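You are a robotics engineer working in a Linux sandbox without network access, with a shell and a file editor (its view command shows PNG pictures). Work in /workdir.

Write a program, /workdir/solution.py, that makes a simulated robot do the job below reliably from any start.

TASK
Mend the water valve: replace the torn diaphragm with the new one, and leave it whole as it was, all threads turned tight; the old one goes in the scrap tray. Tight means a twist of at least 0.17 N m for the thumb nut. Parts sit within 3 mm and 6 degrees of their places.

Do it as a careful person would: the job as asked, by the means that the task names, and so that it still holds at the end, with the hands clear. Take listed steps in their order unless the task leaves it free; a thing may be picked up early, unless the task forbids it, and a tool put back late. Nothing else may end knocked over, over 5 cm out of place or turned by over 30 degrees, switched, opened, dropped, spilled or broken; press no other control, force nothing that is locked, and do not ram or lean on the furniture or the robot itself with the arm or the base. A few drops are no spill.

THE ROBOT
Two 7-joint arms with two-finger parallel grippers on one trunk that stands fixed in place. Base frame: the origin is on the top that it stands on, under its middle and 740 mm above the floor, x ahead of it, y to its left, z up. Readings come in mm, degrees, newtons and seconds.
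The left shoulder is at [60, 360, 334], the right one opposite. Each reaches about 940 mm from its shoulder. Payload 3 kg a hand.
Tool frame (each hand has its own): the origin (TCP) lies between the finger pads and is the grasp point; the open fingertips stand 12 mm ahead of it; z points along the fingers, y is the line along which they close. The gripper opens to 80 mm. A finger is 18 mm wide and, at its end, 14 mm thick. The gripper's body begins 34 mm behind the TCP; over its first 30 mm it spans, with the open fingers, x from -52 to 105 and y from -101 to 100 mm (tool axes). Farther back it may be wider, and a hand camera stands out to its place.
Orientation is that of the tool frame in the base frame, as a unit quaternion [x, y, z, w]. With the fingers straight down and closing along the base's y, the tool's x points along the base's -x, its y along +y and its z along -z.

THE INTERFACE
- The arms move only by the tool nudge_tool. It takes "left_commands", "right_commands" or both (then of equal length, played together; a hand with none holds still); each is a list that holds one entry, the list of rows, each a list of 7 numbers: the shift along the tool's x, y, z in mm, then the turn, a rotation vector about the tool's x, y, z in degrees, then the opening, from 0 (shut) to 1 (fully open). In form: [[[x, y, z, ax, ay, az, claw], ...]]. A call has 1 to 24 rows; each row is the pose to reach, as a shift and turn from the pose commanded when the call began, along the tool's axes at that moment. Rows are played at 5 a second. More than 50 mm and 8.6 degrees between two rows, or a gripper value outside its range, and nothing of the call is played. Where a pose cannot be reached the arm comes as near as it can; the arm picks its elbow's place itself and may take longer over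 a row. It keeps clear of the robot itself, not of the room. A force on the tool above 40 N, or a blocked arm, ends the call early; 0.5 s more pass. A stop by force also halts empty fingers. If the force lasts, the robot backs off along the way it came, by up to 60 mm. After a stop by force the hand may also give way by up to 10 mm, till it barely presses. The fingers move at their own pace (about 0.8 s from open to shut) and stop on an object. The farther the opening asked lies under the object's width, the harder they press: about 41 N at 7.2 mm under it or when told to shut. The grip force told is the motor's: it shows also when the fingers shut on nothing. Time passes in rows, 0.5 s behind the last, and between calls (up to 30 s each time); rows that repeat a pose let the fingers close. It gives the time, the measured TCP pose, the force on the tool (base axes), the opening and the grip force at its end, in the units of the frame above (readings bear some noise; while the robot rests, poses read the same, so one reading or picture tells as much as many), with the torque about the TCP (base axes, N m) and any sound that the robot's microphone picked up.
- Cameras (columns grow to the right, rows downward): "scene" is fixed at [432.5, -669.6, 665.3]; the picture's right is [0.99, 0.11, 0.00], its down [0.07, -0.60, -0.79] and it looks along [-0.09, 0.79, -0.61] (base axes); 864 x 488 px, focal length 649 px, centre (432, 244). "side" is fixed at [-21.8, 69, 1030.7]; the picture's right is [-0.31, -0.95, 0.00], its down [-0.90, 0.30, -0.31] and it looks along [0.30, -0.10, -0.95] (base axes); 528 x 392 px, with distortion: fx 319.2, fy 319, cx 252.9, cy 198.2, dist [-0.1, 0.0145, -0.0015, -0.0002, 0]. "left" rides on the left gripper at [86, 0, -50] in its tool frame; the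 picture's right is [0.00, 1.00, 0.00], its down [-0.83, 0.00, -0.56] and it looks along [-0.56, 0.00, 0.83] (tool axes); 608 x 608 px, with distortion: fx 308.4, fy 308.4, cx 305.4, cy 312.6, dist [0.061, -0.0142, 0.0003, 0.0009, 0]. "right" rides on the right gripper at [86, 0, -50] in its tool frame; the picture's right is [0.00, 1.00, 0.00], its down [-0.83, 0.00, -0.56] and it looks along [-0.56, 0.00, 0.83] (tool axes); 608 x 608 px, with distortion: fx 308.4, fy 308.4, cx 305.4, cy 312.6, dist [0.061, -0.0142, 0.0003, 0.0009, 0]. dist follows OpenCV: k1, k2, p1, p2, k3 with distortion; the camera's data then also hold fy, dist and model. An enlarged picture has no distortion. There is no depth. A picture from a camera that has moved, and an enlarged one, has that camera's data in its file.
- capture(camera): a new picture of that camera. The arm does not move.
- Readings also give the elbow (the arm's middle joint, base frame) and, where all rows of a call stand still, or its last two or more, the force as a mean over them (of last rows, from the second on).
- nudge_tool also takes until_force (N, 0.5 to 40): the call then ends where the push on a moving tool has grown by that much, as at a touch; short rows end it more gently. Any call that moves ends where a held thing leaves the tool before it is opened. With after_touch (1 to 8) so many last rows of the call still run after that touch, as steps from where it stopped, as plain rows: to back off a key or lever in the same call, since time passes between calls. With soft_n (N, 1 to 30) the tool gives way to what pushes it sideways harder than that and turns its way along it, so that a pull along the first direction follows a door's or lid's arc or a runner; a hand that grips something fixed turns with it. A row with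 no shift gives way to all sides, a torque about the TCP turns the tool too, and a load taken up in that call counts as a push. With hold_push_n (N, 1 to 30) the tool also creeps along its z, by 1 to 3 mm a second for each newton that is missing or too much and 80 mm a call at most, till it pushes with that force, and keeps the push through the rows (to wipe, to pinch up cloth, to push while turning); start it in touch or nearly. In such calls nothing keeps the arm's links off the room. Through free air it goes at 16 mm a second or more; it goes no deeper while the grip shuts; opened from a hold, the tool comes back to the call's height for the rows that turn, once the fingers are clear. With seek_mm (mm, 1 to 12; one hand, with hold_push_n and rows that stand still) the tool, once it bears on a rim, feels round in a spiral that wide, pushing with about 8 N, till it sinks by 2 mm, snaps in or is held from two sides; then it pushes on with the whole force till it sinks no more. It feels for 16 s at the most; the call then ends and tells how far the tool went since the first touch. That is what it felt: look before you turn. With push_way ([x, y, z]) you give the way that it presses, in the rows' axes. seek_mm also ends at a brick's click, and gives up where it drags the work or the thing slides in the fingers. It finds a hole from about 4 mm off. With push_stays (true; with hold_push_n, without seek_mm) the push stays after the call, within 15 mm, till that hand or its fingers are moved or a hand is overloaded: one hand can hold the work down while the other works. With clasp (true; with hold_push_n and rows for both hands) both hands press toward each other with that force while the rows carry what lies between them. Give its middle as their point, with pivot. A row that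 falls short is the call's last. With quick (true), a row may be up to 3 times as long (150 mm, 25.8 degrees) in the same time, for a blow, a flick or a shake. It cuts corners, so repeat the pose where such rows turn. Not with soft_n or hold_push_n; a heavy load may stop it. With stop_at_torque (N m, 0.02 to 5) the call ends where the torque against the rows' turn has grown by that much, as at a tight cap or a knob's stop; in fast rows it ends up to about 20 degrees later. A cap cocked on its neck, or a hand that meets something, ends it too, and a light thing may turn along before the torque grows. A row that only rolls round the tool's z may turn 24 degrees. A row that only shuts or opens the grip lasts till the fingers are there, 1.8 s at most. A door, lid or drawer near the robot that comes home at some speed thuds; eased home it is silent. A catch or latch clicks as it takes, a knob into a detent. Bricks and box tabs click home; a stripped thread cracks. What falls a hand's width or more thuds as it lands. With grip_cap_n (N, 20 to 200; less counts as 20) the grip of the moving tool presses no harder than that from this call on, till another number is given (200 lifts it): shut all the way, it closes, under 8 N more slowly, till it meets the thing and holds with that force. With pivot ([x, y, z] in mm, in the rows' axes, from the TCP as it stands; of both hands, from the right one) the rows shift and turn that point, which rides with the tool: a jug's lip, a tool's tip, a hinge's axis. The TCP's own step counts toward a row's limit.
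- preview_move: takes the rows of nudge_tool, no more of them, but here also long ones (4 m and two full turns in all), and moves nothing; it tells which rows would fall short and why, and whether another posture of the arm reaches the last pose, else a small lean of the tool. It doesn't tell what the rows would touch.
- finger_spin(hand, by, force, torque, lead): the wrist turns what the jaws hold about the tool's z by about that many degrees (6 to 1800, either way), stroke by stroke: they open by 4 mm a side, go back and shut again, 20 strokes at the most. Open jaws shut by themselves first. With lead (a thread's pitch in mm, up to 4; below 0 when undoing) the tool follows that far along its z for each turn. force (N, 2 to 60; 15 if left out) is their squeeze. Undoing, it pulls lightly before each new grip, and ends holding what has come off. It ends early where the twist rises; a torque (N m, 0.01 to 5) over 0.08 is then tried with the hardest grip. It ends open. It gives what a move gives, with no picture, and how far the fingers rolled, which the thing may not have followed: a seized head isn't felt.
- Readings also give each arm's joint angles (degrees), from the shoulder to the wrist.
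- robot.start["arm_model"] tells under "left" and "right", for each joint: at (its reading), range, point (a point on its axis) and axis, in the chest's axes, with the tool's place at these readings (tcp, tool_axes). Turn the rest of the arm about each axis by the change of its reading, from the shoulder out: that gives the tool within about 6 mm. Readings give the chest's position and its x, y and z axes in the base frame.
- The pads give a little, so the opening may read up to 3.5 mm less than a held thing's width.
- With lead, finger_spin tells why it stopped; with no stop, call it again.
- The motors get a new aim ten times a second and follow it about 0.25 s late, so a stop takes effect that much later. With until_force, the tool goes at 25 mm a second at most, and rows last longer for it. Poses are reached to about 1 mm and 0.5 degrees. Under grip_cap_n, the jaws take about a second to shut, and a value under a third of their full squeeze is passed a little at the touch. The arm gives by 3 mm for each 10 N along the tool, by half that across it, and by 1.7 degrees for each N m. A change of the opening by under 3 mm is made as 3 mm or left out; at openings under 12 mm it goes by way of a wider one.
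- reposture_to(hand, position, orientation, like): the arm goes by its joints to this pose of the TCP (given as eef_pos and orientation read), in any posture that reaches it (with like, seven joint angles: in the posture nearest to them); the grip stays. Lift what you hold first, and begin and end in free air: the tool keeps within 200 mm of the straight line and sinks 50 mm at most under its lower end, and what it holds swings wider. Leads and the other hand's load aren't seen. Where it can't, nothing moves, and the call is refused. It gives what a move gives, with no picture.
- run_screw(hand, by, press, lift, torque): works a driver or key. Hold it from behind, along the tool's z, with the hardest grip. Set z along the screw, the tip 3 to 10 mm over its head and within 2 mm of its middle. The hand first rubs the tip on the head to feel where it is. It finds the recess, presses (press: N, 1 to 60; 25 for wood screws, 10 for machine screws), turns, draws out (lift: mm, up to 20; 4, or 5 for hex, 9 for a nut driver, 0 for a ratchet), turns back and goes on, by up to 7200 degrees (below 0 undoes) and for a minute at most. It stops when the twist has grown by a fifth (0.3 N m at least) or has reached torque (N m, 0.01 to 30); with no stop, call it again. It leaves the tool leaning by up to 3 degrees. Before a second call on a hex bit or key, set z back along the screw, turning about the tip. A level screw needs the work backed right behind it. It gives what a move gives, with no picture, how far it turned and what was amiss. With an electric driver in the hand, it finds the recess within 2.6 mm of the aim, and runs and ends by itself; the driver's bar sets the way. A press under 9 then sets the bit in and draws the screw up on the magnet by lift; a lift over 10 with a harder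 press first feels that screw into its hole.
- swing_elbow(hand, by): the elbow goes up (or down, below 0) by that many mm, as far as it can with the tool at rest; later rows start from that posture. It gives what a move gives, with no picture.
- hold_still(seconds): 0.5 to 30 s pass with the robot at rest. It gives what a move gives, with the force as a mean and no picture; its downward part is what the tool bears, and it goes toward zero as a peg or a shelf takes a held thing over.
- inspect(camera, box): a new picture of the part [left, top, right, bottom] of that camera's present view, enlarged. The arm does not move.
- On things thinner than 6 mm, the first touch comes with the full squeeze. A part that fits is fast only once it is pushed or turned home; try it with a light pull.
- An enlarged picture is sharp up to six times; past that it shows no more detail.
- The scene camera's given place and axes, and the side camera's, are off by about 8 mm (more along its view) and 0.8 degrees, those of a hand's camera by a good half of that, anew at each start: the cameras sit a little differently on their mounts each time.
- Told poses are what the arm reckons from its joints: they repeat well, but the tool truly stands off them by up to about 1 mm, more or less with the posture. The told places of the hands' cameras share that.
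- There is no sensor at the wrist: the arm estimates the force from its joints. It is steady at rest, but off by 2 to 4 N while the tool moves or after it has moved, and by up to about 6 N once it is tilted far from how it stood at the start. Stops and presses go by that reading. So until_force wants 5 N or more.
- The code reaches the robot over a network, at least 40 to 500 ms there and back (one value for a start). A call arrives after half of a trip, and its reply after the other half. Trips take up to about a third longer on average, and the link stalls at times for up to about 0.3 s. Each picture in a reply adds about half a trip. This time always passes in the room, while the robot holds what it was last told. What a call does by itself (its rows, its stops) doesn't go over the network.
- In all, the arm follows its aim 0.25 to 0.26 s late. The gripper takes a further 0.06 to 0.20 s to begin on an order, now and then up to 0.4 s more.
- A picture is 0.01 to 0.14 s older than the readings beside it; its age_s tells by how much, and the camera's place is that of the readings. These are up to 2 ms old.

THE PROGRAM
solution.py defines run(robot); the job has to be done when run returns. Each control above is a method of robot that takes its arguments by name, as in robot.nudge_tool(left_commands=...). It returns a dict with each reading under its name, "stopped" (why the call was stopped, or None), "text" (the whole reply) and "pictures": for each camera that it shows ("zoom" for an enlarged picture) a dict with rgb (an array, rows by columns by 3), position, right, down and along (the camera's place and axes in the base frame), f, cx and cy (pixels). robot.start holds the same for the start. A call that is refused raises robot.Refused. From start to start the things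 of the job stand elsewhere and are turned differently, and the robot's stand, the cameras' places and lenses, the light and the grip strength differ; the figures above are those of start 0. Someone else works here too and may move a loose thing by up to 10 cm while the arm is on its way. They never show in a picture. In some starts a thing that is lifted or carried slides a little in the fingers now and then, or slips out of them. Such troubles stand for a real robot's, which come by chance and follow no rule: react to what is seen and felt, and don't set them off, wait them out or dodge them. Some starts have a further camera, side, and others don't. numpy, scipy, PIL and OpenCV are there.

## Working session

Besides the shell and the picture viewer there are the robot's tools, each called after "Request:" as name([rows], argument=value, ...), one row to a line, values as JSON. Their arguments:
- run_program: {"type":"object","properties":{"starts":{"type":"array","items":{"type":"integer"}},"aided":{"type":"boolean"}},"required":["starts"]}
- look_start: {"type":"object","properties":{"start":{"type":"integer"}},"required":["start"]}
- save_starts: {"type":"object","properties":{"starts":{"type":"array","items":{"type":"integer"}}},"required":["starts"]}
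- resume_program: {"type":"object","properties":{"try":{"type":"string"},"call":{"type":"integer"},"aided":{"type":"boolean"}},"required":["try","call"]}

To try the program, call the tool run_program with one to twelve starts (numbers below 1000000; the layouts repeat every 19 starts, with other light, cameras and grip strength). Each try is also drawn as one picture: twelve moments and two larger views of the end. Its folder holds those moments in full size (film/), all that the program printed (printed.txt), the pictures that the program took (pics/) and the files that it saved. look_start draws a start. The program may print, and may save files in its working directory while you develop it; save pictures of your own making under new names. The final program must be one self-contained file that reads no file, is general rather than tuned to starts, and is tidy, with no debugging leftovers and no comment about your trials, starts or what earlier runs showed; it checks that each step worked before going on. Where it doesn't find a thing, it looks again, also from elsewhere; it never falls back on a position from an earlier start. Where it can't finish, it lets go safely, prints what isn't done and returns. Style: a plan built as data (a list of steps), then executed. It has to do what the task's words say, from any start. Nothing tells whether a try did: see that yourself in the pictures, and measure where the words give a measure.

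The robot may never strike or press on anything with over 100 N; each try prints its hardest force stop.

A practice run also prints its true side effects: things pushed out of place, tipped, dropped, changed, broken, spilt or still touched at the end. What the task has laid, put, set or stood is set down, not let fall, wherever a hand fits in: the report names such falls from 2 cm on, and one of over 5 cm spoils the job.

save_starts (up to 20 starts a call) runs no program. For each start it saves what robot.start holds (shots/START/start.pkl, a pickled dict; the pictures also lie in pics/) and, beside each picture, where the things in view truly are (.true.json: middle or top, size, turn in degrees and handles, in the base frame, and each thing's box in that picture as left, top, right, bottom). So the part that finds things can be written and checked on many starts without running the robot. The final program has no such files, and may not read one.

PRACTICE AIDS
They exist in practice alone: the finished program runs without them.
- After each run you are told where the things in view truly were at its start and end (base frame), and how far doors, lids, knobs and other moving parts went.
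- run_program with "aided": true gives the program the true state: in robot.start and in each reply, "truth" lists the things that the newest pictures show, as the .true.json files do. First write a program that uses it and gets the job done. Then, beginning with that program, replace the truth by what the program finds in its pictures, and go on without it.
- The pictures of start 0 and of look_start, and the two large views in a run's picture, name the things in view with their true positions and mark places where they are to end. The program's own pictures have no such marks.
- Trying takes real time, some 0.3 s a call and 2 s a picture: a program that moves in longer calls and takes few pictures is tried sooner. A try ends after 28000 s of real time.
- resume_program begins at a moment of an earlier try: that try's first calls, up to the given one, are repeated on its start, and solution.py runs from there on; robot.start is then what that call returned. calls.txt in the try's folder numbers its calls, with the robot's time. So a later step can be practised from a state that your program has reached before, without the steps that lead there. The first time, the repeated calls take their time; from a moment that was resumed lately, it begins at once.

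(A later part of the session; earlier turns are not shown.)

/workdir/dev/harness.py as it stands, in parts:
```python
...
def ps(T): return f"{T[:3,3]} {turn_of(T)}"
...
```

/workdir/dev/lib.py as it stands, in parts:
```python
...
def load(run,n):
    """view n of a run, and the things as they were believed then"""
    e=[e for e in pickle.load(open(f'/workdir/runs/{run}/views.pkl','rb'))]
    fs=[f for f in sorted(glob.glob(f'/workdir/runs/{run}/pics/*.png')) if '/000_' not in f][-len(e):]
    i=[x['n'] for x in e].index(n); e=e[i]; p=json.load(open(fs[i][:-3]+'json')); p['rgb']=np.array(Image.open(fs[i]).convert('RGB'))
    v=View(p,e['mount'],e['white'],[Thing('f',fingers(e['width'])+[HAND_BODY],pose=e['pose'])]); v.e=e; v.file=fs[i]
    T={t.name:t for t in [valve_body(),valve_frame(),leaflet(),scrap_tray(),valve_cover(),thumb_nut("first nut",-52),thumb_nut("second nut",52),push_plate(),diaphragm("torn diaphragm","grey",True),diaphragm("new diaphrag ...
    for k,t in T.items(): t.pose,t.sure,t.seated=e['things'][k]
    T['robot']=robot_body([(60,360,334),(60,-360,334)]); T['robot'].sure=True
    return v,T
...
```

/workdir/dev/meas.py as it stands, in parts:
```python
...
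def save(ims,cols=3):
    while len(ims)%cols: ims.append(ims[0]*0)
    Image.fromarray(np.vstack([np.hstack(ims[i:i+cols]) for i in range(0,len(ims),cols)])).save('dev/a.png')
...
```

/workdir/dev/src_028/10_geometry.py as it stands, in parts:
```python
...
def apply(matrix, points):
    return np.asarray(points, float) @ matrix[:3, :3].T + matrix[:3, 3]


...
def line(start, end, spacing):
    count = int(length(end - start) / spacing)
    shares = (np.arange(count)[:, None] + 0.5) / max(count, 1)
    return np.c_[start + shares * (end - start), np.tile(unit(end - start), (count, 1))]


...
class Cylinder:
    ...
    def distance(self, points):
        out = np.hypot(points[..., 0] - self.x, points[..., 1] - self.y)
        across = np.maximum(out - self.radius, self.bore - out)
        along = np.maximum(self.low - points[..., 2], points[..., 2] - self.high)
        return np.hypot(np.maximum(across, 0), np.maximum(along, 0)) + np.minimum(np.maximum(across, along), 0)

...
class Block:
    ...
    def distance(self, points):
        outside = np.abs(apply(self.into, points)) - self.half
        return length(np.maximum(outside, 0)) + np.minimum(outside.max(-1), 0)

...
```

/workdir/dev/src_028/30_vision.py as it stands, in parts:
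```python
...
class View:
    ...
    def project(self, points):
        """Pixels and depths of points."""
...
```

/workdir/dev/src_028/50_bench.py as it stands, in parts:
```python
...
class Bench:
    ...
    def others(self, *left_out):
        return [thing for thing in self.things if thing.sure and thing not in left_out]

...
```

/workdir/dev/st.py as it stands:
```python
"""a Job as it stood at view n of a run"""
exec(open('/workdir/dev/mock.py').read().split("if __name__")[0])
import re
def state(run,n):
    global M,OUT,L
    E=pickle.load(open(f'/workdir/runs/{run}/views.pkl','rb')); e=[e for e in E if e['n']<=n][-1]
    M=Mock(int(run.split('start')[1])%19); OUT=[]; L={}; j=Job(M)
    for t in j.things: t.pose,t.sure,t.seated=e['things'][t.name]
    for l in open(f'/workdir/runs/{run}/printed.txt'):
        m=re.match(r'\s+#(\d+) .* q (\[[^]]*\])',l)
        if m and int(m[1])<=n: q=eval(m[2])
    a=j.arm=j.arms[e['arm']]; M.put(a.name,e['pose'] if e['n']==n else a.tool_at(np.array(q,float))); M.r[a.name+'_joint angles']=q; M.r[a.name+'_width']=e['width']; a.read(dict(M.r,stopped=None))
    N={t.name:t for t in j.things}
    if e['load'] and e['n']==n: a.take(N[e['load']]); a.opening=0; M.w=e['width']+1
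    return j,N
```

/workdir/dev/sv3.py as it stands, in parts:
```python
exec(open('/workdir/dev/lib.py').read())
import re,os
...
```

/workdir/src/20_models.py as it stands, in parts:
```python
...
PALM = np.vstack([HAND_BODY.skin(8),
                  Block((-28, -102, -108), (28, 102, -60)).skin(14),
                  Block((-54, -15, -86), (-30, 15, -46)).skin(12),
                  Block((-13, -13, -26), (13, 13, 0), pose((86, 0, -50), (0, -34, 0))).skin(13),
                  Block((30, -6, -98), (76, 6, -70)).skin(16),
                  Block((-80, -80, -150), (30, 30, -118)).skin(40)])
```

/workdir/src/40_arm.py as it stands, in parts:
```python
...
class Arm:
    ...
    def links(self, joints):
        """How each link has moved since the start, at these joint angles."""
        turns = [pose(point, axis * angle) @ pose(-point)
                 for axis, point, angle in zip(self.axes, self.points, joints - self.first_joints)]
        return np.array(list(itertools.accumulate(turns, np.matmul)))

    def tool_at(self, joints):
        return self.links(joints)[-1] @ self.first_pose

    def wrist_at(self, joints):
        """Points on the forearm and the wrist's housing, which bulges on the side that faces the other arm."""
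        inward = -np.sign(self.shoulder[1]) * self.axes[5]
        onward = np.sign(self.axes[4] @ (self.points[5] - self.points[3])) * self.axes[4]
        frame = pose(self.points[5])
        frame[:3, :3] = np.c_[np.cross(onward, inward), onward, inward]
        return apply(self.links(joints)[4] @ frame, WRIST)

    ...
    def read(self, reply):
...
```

View /workdir/runs/029_start233/film.png

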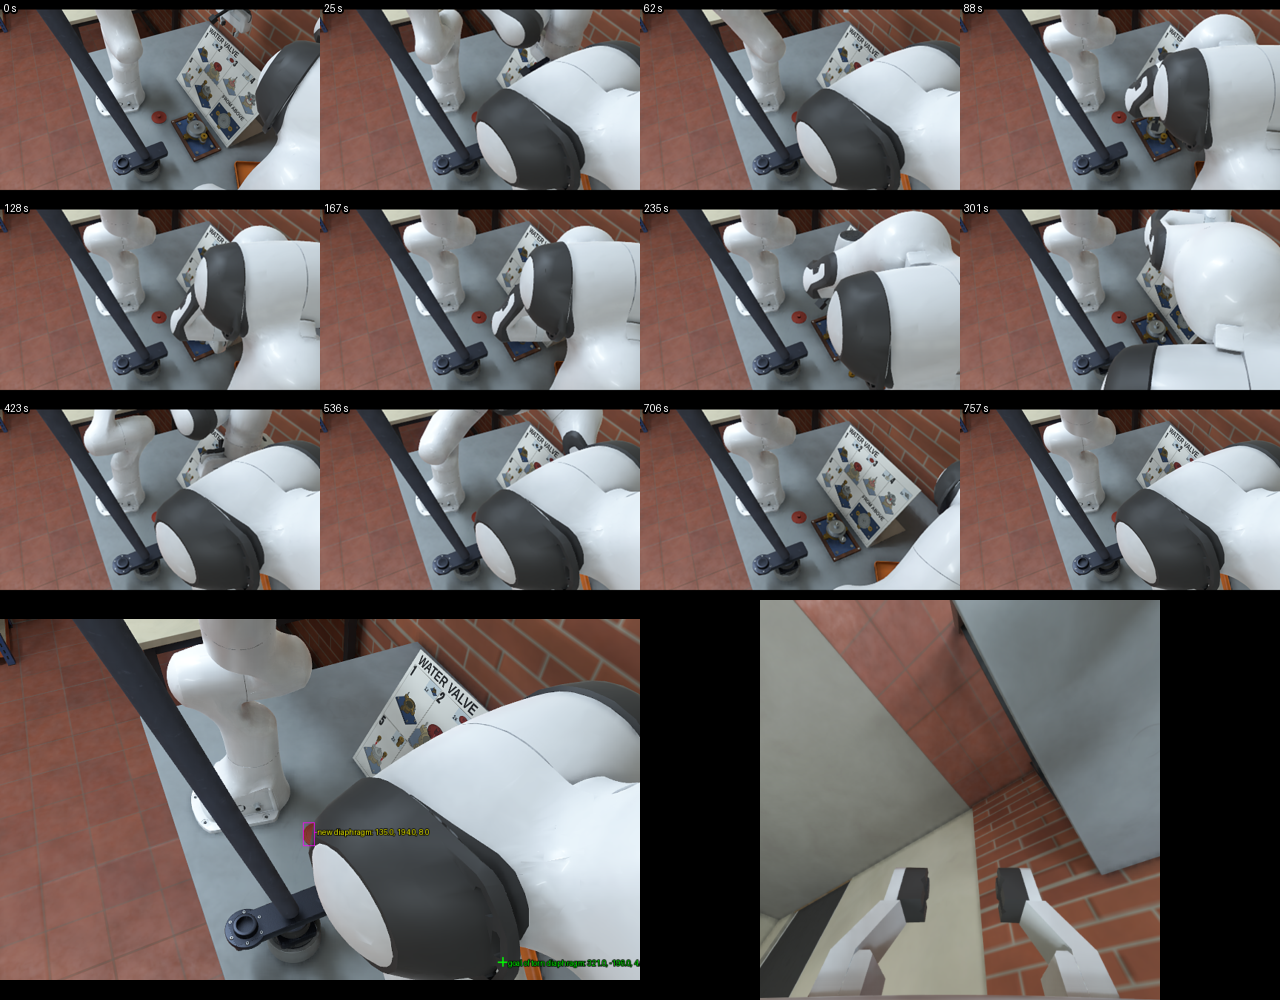

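```bash
cd /workdir && grep -E "^\s+#(15[89]|16[0-4]|25[0-9]|26[0-9]|27[0-9]|28[0-5]|34[0-9]|35[0-9]) " runs/029_start233/printed.txt | cut -c1-420; grep -h "stopped on its way" runs/02[2-9]*/printed.txt | sort | uniq -c; grep -l "stopped on its way" runs/*/printed.txt
```

```text
   #160 t382.4 nudge l n12 [242.0, -22.9, -100.0, 0.7, 45.9, -16.3, 0.0]  -> [445.0, -230.8, 72.6] yaw 165.9 lean 27.0 w 22.6 g 43.9 F [-0.4, -0.2, 0.0] Tz 0.18 q [80, 46, -24, 104, -13, 16, -117]  left joints allow a turn about the tool's z of: [120.0, -160.0]
   #161 t387.8 nudge l n24 [-26.7, -1.1, 52.7, 0.0, 0.0, 0.1, 0.0] {'until_force': 6} -> [446.0, -230.3, 21.5] yaw 165.9 lean 26.8 w 22.6 g 43.7 F [0.3, -0.3, 0.7] Tz 0.22 q [79, 52, -23, 100, -13, 13, -115] stopped in row 23 (left hand): the force on the tool changed left joints allow a turn about the tool's z of: [120.0, -150.0]
   #162 t389.1 nudge l n1 [0.0, 0.0, 0.0, 0.0, 0.0, 0.0, 0.4] {'grip_cap_n': 200} -> [446.1, -230.2, 21.5] yaw 165.9 lean 26.8 w 33.8 g 0.0 F [0.4, -0.3, 0.6] Tz 0.22 q [79, 52, -23, 100, -13, 13, -115]  left joints allow a turn about the tool's z of: [120.0, -150.0]
   #163 t390.6 nudge l n3 [-0.0, 0.0, -40.0, -0.0, -0.0, -0.0, 0.4]  -> [428.6, -225.1, 57.1] yaw 165.8 lean 26.9 w 33.8 g 0.1 F [1.4, -1.2, -1.4] Tz 0.04 q [82, 46, -24, 106, -15, 14, -114]  left joints allow a turn about the tool's z of: [120.0, -150.0]
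   #252 t608.7 nudge r n24 [-33.8, -29.8, -2.0, 30.0, 48.6, -105.3, 0.0]  -> [505.0, -248.0, 69.7] yaw 134.8 lean 51.3 w 22.6 g 43.6 F [-1.8, 2.9, 0.2] Tz -0.31 q [45, 21, -19, 142, -91, 42, -23]  right joints allow a turn about the tool's z of: [140.0, -180.0]
   #253 t614.6 nudge r n24 [-43.0, 0.7, 33.6, 0.0, -0.3, -0.2, 0.0] {'until_force': 6} -> [503.1, -247.7, 18.9] yaw 135.0 lean 50.7 w 22.5 g 43.7 F [-0.3, 1.3, -0.1] Tz -0.18 q [45, 30, -19, 138, -94, 39, -16] stopped in row 24 (right hand): the force on the tool change right joints allow a turn about the tool's z of: [130.0, -190.0]
   #254 t615.8 nudge r n1 [0.0, 0.0, 0.0, 0.0, 0.0, 0.0, 0.4] {'grip_cap_n': 200} -> [503.2, -247.8, 18.9] yaw 135.0 lean 50.7 w 33.4 g 0.1 F [-0.2, 1.1, 0.0] Tz -0.19 q [45, 30, -19, 138, -94, 39, -16]  right joints allow a turn about the tool's z of: [130.0, -190.0]
   #255 t617.3 nudge r n3 [0.0, 0.0, -40.0, -0.0, 0.0, 0.0, 0.4]  -> [481.5, -225.8, 44.1] yaw 134.9 lean 50.8 w 33.4 g 0.0 F [-1.1, 0.8, 0.8] Tz -0.15 q [48, 25, -17, 142, -88, 42, -19]  right joints allow a turn about the tool's z of: [130.0, -190.0]
   #259 t625.1 nudge r n24 [31.1, 35.7, 19.6, -23.6, -56.8, -5.6, 0.4]  -> [481.0, -275.1, 56.3] yaw 129.1 lean 24.1 w 33.4 g 0.0 F [-0.5, 1.1, -1.2] Tz 0.0 q [15, 22, -2, 133, -6, 48, -112]  right joints allow a turn about the tool's z of: [270.0, -130.0]
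   #260 t627.5 nudge r n8 [17.9, -34.9, -12.7, 21.9, -21.3, -7.6, 0.4]  -> [521.0, -266.3, 52.1] yaw 132.0 lean 27.7 w 33.4 g 0.0 F [-1.4, 0.8, -2.5] Tz 0.13 q [-4, 26, 10, 129, 24, 45, -147]  right joints allow a turn about the tool's z of: [280.0, -120.0]
   #262 t629.5 nudge r n1 [0.0, 0.0, 0.0, 0.0, 0.0, 0.0, 0.4] {'grip_cap_n': 200} -> [521.0, -266.3, 52.2] yaw 132.0 lean 27.6 w 33.4 g 0.2 F [-1.4, 0.9, -2.5] Tz 0.12 q [-4, 26, 10, 129, 24, 45, -147]  right joints allow a turn about the tool's z of: [280.0, -120.0]
   #263 t630.8 nudge r n2 [-0.6, -0.4, 10.0, -0.0, -0.3, -0.2, 0.4]  -> [517.3, -262.7, 43.2] yaw 132.1 lean 27.7 w 33.4 g 0.1 F [-1.9, 1.8, -1.1] Tz 0.26 q [-4, 27, 10, 130, 25, 44, -148]  right joints allow a turn about the tool's z of: [280.0, -120.0]
   #264 t635.6 nudge r n20 [-0.2, -0.7, 29.7, 0.0, -0.2, -0.1, 0.4] {'until_force': 10} -> [508.5, -251.6, 17.4] yaw 132.3 lean 28.1 w 33.4 g 0.0 F [-2.3, 0.5, -0.2] Tz 0.15 q [-3, 30, 10, 130, 27, 41, -149]  right joints allow a turn about the tool's z of: [290.0, -120.0]
   #265 t636.7 nudge r n1 [0.3, 0.5, 0.3, -0.1, 0.2, 0.1, 0.4]  -> [508.7, -251.7, 17.6] yaw 132.3 lean 28.2 w 33.4 g 0.1 F [-2.3, 0.5, -0.2] Tz 0.16 q [-3, 30, 10, 130, 27, 41, -149]  right joints allow a turn about the tool's z of: [290.0, -120.0]
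   #266 t637.8 nudge r n1 [0.2, 0.6, 0.5, -0.3, 0.3, 0.1, 0.4]  -> [507.3, -252.1, 16.6] yaw 132.0 lean 27.9 w 33.4 g 0.0 F [-1.7, 0.3, -1.5] Tz 0.09 q [-2, 30, 10, 130, 27, 41, -149]  right joints allow a turn about the tool's z of: [290.0, -120.0]
   #267 t638.8 nudge r n1 [0.3, -0.7, -0.7, 0.2, 0.0, -0.2, 0.4]  -> [508.2, -252.5, 17.3] yaw 132.0 lean 28.0 w 33.4 g 0.1 F [-2.5, 0.2, -1.1] Tz 0.0 q [-2, 30, 10, 130, 27, 41, -149]  right joints allow a turn about the tool's z of: [290.0, -120.0]
   #268 t639.9 nudge r n1 [-0.2, -0.3, 0.4, 0.1, 0.1, -0.2, 0.4]  -> [508.7, -251.7, 17.5] yaw 132.4 lean 27.6 w 33.4 g 0.2 F [-2.7, -0.3, -0.9] Tz 0.03 q [-2, 30, 10, 130, 27, 40, -149]  right joints allow a turn about the tool's z of: [290.0, -120.0]
   #269 t641.1 nudge r n1 [0.0, 0.0, 0.0, 0.0, 0.0, 0.0, 0.0] {'grip_cap_n': 200} -> [508.5, -251.2, 16.7] yaw 132.4 lean 27.6 w 22.3 g 44.0 F [-2.5, -0.4, -1.6] Tz 0.08 q [-2, 30, 10, 130, 27, 40, -149]  right joints allow a turn about the tool's z of: [290.0, -120.0]
   #270 t647.5 nudge r n24 [-18.5, 0.0, -35.5, 0.0, 0.0, 0.0, 0.0] {'until_force': 15} -> [508.9, -251.3, 56.6] yaw 132.4 lean 27.6 w 22.3 g 44.3 F [-0.1, 1.7, -1.8] Tz 0.17 q [-3, 24, 10, 132, 26, 44, -147]  right joints allow a turn about the tool's z of: [280.0, -120.0]
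   #273 t655.5 nudge r n24 [-22.7, -3.2, -4.3, -35.0, 28.6, 120.2, 0.0]  -> [498.0, -235.4, 70.3] yaw 39.4 lean 50.8 w 22.3 g 44.1 F [-1.0, 1.1, -1.4] Tz -0.15 q [19, 38, -10, 106, 18, 87, -28] stopped in row 24 (right hand): the arm was blocked (hand on right joints allow a turn about the tool's z of: [170.0, -230.0] the right wrist leant on something, up to 118 N hardest press of base, trunk or arm so far: 111 N st
   #276 t659.1 nudge r n9 [-0.0, 9.3, -3.6, 4.6, 7.8, 30.4, 0.0]  -> [497.4, -235.5, 71.1] yaw 38.2 lean 51.1 w 22.3 g 44.2 F [-1.2, 1.5, -2.5] Tz -0.14 q [20, 38, -10, 106, 18, 87, -27] stopped in row 3 (right hand): the arm was blocked (hand on  right joints allow a turn about the tool's z of: [170.0, -240.0] the right wrist leant on something, up to 27 N hardest press of base, trunk or arm so far: 111 N stops so f
   #279 t662.7 nudge r n9 [-0.5, 8.9, -4.1, 6.0, 7.6, 31.2, 0.0]  -> [497.0, -235.9, 71.9] yaw 37.3 lean 51.3 w 22.3 g 43.6 F [-1.8, 1.7, -2.2] Tz -0.04 q [20, 38, -10, 106, 18, 87, -26] stopped in row 3 (right hand): the arm was blocked (hand on  right joints allow a turn about the tool's z of: [170.0, -240.0] the right wrist leant on something, up to 40 N hardest press of base, trunk or arm so far: 111 N stops so f
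   #282 t666.2 nudge r n9 [-1.1, 8.6, -3.8, 5.7, 7.3, 29.9, 0.0]  -> [496.3, -236.3, 72.8] yaw 35.7 lean 51.5 w 22.3 g 44.2 F [-2.2, 1.4, -2.0] Tz -0.05 q [20, 38, -11, 106, 18, 88, -24] stopped in row 3 (right hand): the arm was blocked (hand on  right joints allow a turn about the tool's z of: [170.0, -240.0] the right wrist leant on something, up to 33 N hardest press of base, trunk or arm so far: 111 N stops so f
   #285 t669.7 nudge r n8 [-2.1, 8.6, -3.7, 5.9, 7.1, 28.6, 0.0]  -> [496.0, -236.3, 73.1] yaw 35.0 lean 51.6 w 22.3 g 43.6 F [-2.2, 1.2, -1.9] Tz -0.03 q [20, 38, -11, 106, 19, 88, -24] stopped in row 3 (right hand): the arm was blocked (hand on  right joints allow a turn about the tool's z of: [170.0, -240.0] the right wrist leant on something, up to 27 N hardest press of base, trunk or arm so far: 111 N stops so f
   #342 t735.7 nudge r n7 [-3.5, -1.9, 4.5, 16.2, 3.7, 4.7, 0.0]  -> [487.7, -251.9, 83.1] yaw 15.5 lean 54.3 w 22.3 g 44.5 F [-2.2, 1.1, -1.4] Tz -0.09 q [22, 38, -14, 106, 16, 92, -9] stopped in row 3 (right hand): the arm was blocked (hand on  right joints allow a turn about the tool's z of: [160.0, -250.0] the right wrist leant on something, up to 24 N hardest press of base, trunk or arm so far: 111 N stops so fa
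   #345 t739.1 nudge r n7 [-4.2, -0.1, 4.3, 16.3, 3.3, 4.9, 0.0]  -> [487.5, -253.3, 83.8] yaw 14.8 lean 54.4 w 22.3 g 43.6 F [-1.5, 0.9, -1.3] Tz -0.06 q [23, 38, -14, 106, 16, 92, -9] stopped in row 3 (right hand): the arm was blocked (hand on  right joints allow a turn about the tool's z of: [160.0, -250.0] the right wrist leant on something, up to 30 N hardest press of base, trunk or arm so far: 111 N stops so fa
   #346 t740.1 nudge r n1 [0.0, 0.0, 0.0, 0.0, 0.0, 0.0, 0.0] {'grip_cap_n': 200} -> [487.5, -253.3, 83.8] yaw 14.8 lean 54.4 w 22.3 g 44.5 F [-1.5, 0.9, -1.2] Tz -0.08 q [23, 38, -14, 106, 16, 92, -9]  right joints allow a turn about the tool's z of: [160.0, -250.0] the right wrist leant on something, up to 4 N hardest press of base, trunk or arm so far: 111 N stops so far: 25
   #347 t741.6 nudge r n24 [-54.4, -9.3, 39.4, 0.0, -0.0, -0.0, 0.0] {'until_force': 6} -> [488.1, -253.1, 82.3] yaw 14.7 lean 54.2 w 22.3 g 44.0 F [-1.8, 0.9, -1.3] Tz -0.12 q [23, 39, -14, 106, 16, 92, -9] stopped in row 3 (right hand): the arm was blocked (hand on  right joints allow a turn about the tool's z of: [160.0, -250.0] the right wrist leant on something, up to 45 N hardest press of base, trunk or arm so 
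   #348 t743.0 nudge r n1 [0.0, 0.0, 0.0, 0.0, 0.0, 0.0, 0.4] {'grip_cap_n': 200} -> [488.2, -253.1, 82.3] yaw 14.7 lean 54.2 w 33.4 g 0.1 F [-1.8, 0.9, -0.8] Tz -0.11 q [23, 39, -14, 106, 16, 92, -9]  right joints allow a turn about the tool's z of: [160.0, -250.0] the right wrist leant on something, up to 6 N hardest press of base, trunk or arm so far: 111 N stops so far: 26
   #349 t744.2 nudge r n3 [-0.0, 0.0, -40.0, 0.0, 0.0, -0.0, 0.4]  -> [487.8, -253.0, 83.1] yaw 14.8 lean 54.3 w 33.4 g 0.1 F [-1.5, 1.2, -0.9] Tz -0.05 q [23, 38, -14, 106, 16, 92, -9] stopped in row 2 (right hand): the arm was blocked (hand on  right joints allow a turn about the tool's z of: [160.0, -250.0] the right wrist leant on something, up to 26 N hardest press of base, trunk or arm so far: 111 N stops so fa
   #351 t750.2 nudge r n24 [291.4, 300.6, 21.7, 51.1, -32.6, -87.5, 0.4]  -> [280.6, -0.2, 345.3] yaw 103.4 lean 0.2 w 33.4 g 0.1 F [0.5, 0.1, -1.7] Tz -0.07 q [49, -23, 8, 140, 4, 62, -48]  right joints allow a turn about the tool's z of: [210.0, -170.0] the right wrist leant on something, up to 6 N hardest press of base, trunk or arm so far: 111 N stops so far: 27
   #352 t751.3 nudge r n1 [-0.3, 0.5, 0.3, -0.2, 0.1, -0.2, 0.4]  -> [279.4, 0.4, 345.0] yaw 103.8 lean 0.5 w 33.4 g 0.0 F [0.6, -0.9, -1.4] Tz -0.06 q [50, -22, 8, 140, 4, 63, -48]  right joints allow a turn about the tool's z of: [210.0, -170.0] hardest press of base, trunk or arm so far: 111 N stops so far: 27
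   #353 t753.9 repos r n1 [0] {'hand': 'right'} -> [449.9, -410.9, 345.3] yaw 37.6 lean 0.2 w 33.4 g 0.1 F [-2.1, 0.6, -1.3] Tz -0.06 q [-6, -28, -1, 145, 0, 63, -45]  hardest press of base, trunk or arm so far: 111 N stops so far: 27
   #354 t757.1 repos r n1 [0] {'hand': 'right'} -> [119.8, -730.1, 344.7] yaw -35.7 lean 0.0 w 33.4 g 0.1 F [0.1, 2.4, -0.6] Tz 0.03 q [-81, -31, 0, 148, 0, 64, -45]  hardest press of base, trunk or arm so far: 111 N stops so far: 27
      1 free fingers: the right arm was stopped on its way
     25 set aside first nut: the right arm was stopped on its way
runs/029_start233/printed.txt
```

```bash
cd /workdir && for f in runs/*/printed.txt; do n=$(grep -c "leant" $f); m=$(grep -o "hardest press of base, trunk or arm so far: [0-9]* N" $f | tail -1); if [ "$n" != 0 -o -n "$m" ]; then echo $f $n $m; fi; done; echo; cat runs/0[12]*/printed.txt | grep -E "^\s+#" | grep -v preview | sed -E 's/.* q \[[^]]*\] //; s/[-0-9.]+/N/g; s/(left|right) joints allow a turn about the tool.s z of: \[N, N\]//g' | sort | uniq -c | sort -rn | cut -c1-220 | head -40; grep -n "see#.*leaflet" runs/029_start233/printed.txt; grep -n "^ *#27[12] " runs/029_start233/printed.txt; ls runs/029_start233/film
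```

```text
runs/029_start233/printed.txt 30 hardest press of base, trunk or arm so far: 111 N

  37208  
   3366 
   2278   head pan, tilt: [N, N]
    817   stops so far: N, the hardest at N N
    362 stopped in row N (right hand): the force on the tool change 
    332 stopped in row N (left hand): the force on the tool changed 
    286 stopped in row N (right hand): the force on the tool changed 
    279 the twist at the wrist rose to the torque asked for fingers rolled: N strokes: N
    202  head pan, tilt: [N, N]
    114 stopped in row N (left hand): the force on the tool changed  
     38  stops so far: N, the hardest at N N
     29  fingers rolled: N strokes: N
     28 stopped in row N (right hand): the force on the tool change  head pan, tilt: [N, N]
     25 stopped in row N (right hand): the arm was blocked (hand on   the right wrist leant on something, up to N N hardest press of base, trunk or arm so far: N N stops so far: N
     22  left hand out of reach, approached as far as the arm can: row N (row N: the arm would meet the other arm; short by N mm and N degrees) 
     19 stopped in row N (right hand): the force on the tool changed  head pan, tilt: [N, N]
     18 the twist at the wrist rose to the torque asked for head pan, tilt: [N, N] fingers rolled: N strokes: N
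     15 stopped in row N (left hand): the force on the tool changed  head pan, tilt: [N, N]
     13 stopped in row N (left hand): the force on the tool changed   stops so far: N, the hardest at N N
     12 the twist at the wrist rose to the torque asked for stops so far: N, the hardest at N N fingers rolled: N strokes: N
     11 stopped in row N (left hand): the force on the tool changed  stops so far: N, the hardest at N N
     10 stopped in row N (right hand): the held thing left the tool; 
     10 stopped in row N (right hand): the held thing left the tool 
      9  right hand out of reach, approached as far as the arm can: row N (row N: the arm would meet the other arm; short by N mm and N degrees) 
      8 stopped in row N (right hand): it sank and bears again, or   the right tool went since the first touch: [N, N, N]
      7  left hand out of reach, approached as far as the arm can: row N (row N: the arm would meet the robot's body; short by N mm and N degrees)  stops so far: N, the hardest at N N
      7  left hand out of reach, approached as far as the arm can: row N (row N: the arm would meet the robot's body; short by N mm and N degrees) 
      6 stopped in row N (left hand): the held thing left the tool;  
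      6  right hand out of reach, approached as far as the arm can: row N
      5 stopped in row N (right hand): the force on the tool changed  stops so far: N, the hardest at N N
      4 stopped in row N (left hand): the held thing left the tool; 
      4   the right tool went since the first touch: [N, N, N]
      3 stopped in row N (right hand): the torque grew by the amoun 
      3 stopped in row N (left hand): the force on the tool changed   head pan, tilt: [N, N]
      3  right hand out of reach, approached as far as the arm can: row N (row N: the arm would meet the other arm; short by N mm and N degrees)  head pan, tilt: [N, N]
      3   the right wrist leant on something, up to N N hardest press of base, trunk or arm so far: N N stops so far: N
      2 stopped in row N (right hand): the force on the tool passed   stops so far: N, the hardest at N N
      2 stopped in row N (left hand): it sank and bears again, or i  the left tool went since the first touch: [N, N, N]
      2  hardest press of base, trunk or arm so far: N N stops so far: N
      1 stopped in row N (right hand): the held thing left the tool;  head pan, tilt: [N, N] heard: thud
47:  see#51 leaflet: [404.78 162.21   0.1 ] [ -0.09   0.15 -88.51] moved [124.78 162.21   0.1 ] sup 0.99 view 0.73 merit 0.99 (1.5s)
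00_0s.png
01_25s.png
02_62s.png
03_88s.png
04_128s.png
05_167s.png
06_235s.png
07_301s.png
08_423s.png
09_536s.png
10_706s.png
11_757s.png
```

```bash
cd /workdir && cat > dev/w5.py <<'E'
exec(open('/workdir/dev/st.py').read())
j,N=state('029_start233',274); a=j.arm
print(a.joints, ps(a.pose)); print(a.points, a.axes, a.first_joints)
for q in ([19, 38, -10, 106, 18, 87, -28],[20, 38, -11, 106, 19, 88, -24],[23, 38, -14, 106, 16, 92, -9]):
    q=np.array(q,float); W=a.wrist_at(q); T=a.tool_at(q)
    print(q,ps(T))
    for t in j.others(): 
        d=t.distance(W); e=t.distance(apply(T,PALM))
        if min(d.min(),e.min())<80: print('  ',t.name,'wrist %.0f'%d.min(),W[d.argmin()],'palm %.0f'%e.min(),PALM[e.argmin()])
    print('   wrist z',W[:,2].min(),'palm z',apply(T,PALM)[:,2].min())
    print('   joints', np.array([apply(l,p) for l,p in zip(a.links(q),a.points)])[3:])
ims=[]
for n in (271,274,344):
    v,T=load('029_start233',n); ims.append(cv2.resize(np.array(Image.open(v.file).convert('RGB')),(500,500)))
save(ims)
E
python dev/w5.py
```

```text
[ 19  38 -10 106  18  87 -28] [ 498.  -235.4   70.3] [  29.98 -127.31  -21.73]
[[  60.1 -359.9  334.1]
 [  60.1 -359.9  334.1]
 [  68.2 -356.7  650. ]
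 [ 141.9 -319.7  647.8]
 [ 461.6 -159.3  485.5]
 [ 461.6 -159.3  485.5]
 [ 540.2 -119.7  378.5]] [[ 0.    0.    1.  ]
 [-0.37  0.93  0.  ]
 [ 0.03  0.01  1.  ]
 [-0.45  0.89  0.  ]
 [ 0.72  0.36 -0.6 ]
 [-0.45  0.89 -0.  ]
 [ 0.   -0.   -1.  ]] [ 21.8   1.6   4.8 125.   -0.2  53.5  26.7]
[ 19.  38. -10. 106.  18.  87. -28.] [ 501.55 -237.66   75.67] [  30.43 -127.61  -21.79]
   first nut wrist 175 [ 571.83 -239.74  236.27] palm 33 [ -4.   0. -34.]
   wrist z 219.4396634523087 palm z 40.49670582221999
   joints [[ 309.22 -289.22  533.25]
 [ 603.76 -259.87  275.06]
 [ 603.76 -259.87  275.06]
 [ 578.37 -247.21  139.45]]
[ 20.  38. -11. 106.  19.  88. -24.] [ 498.75 -235.03   78.12] [  25.17 -127.65  -20.2 ]
   first nut wrist 176 [ 572.   -237.99  237.11] palm 32 [ -4.   0. -34.]
   wrist z 220.30390170215338 palm z 46.059930433673294
   joints [[ 308.24 -286.28  533.41]
 [ 603.6  -258.46  275.99]
 [ 603.6  -258.46  275.99]
 [ 576.39 -245.36  140.77]]
[ 23.  38. -14. 106.  16.  92.  -9.] [ 486.28 -248.38   86.93] [   9.59 -125.52   -6.86]
   first nut wrist 177 [ 571.05 -237.79  238.88] palm 27 [-20.     7.85 -34.  ]
   wrist z 226.96421863818216 palm z 68.49248502876111
   joints [[ 305.02 -277.57  533.98]
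 [ 603.12 -254.13  279.29]
 [ 603.12 -254.13  279.29]
 [ 567.76 -250.72  145.38]]Traceback (most recent call last):
  File "/workdir/dev/w5.py", line 14, in <module>
    v,T=load('029_start233',n); ims.append(cv2.resize(np.array(Image.open(v.file).convert('RGB')),(500,500)))
        ~~~~^^^^^^^^^^^^^^^^^^
  File "<string>", line 21, in load
ValueError: 344 is not in list
```

View /workdir/runs/029_start233/film/10_706s.png

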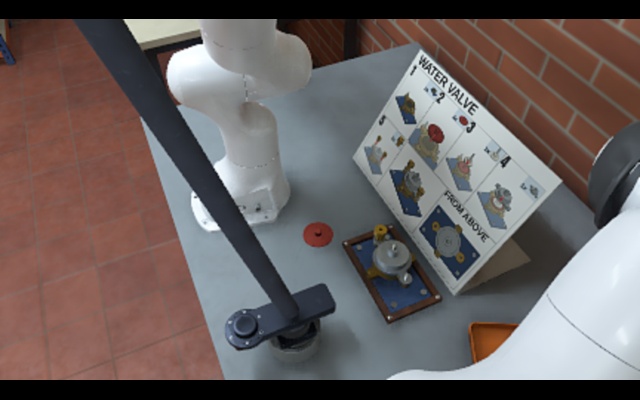

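```bash
cd /workdir && cat > dev/top.py <<'E'
exec(open('/workdir/dev/lib.py').read())
import re,os
R={}
for d in sorted(glob.glob('/workdir/runs/02[2-69]_start*')):
    if os.path.exists(d+'/views.pkl') and os.path.exists(d+'/pics') and '024_' not in d: R[int(d.split('start')[1])%19]=os.path.basename(d)
ims=[]
X,Y=np.meshgrid(np.arange(950,-250,-4.),np.arange(900,-900,-4.),indexing='ij'); P=np.stack([X,Y,0*X],-1)
for k in sorted(R):
    L=pickle.load(open(f'/workdir/runs/{R[k]}/views.pkl','rb'))
    ns=[x['n'] for x in L if not x['zoom']][:3]; im=np.zeros(X.shape+(3,),np.uint8)
    for n in ns:
        v,T=load(R[k],n); px,dep=v.project(P); ok=((px>1)&(px<606)).all(-1)&(dep>1)
        w=cv2.remap(np.clip(v.image,0,255).astype(np.uint8),px.astype(np.float32),None,cv2.INTER_LINEAR); im[ok]=w[ok]
    for x in (600,700,800): cv2.line(im,(0,int((950-x)/4)),(449,int((950-x)/4)),(0,255,255),1)
    for y in (-500,500): cv2.line(im,(int((900-y)/4),0),(int((900-y)/4),299),(0,255,0),1)
    cv2.putText(im,f'{k} {R[k]}',(3,290),0,.5,(255,255,0)); ims.append(im)
save(ims,4)
E
python dev/top.py
```

```text
(no output)
```

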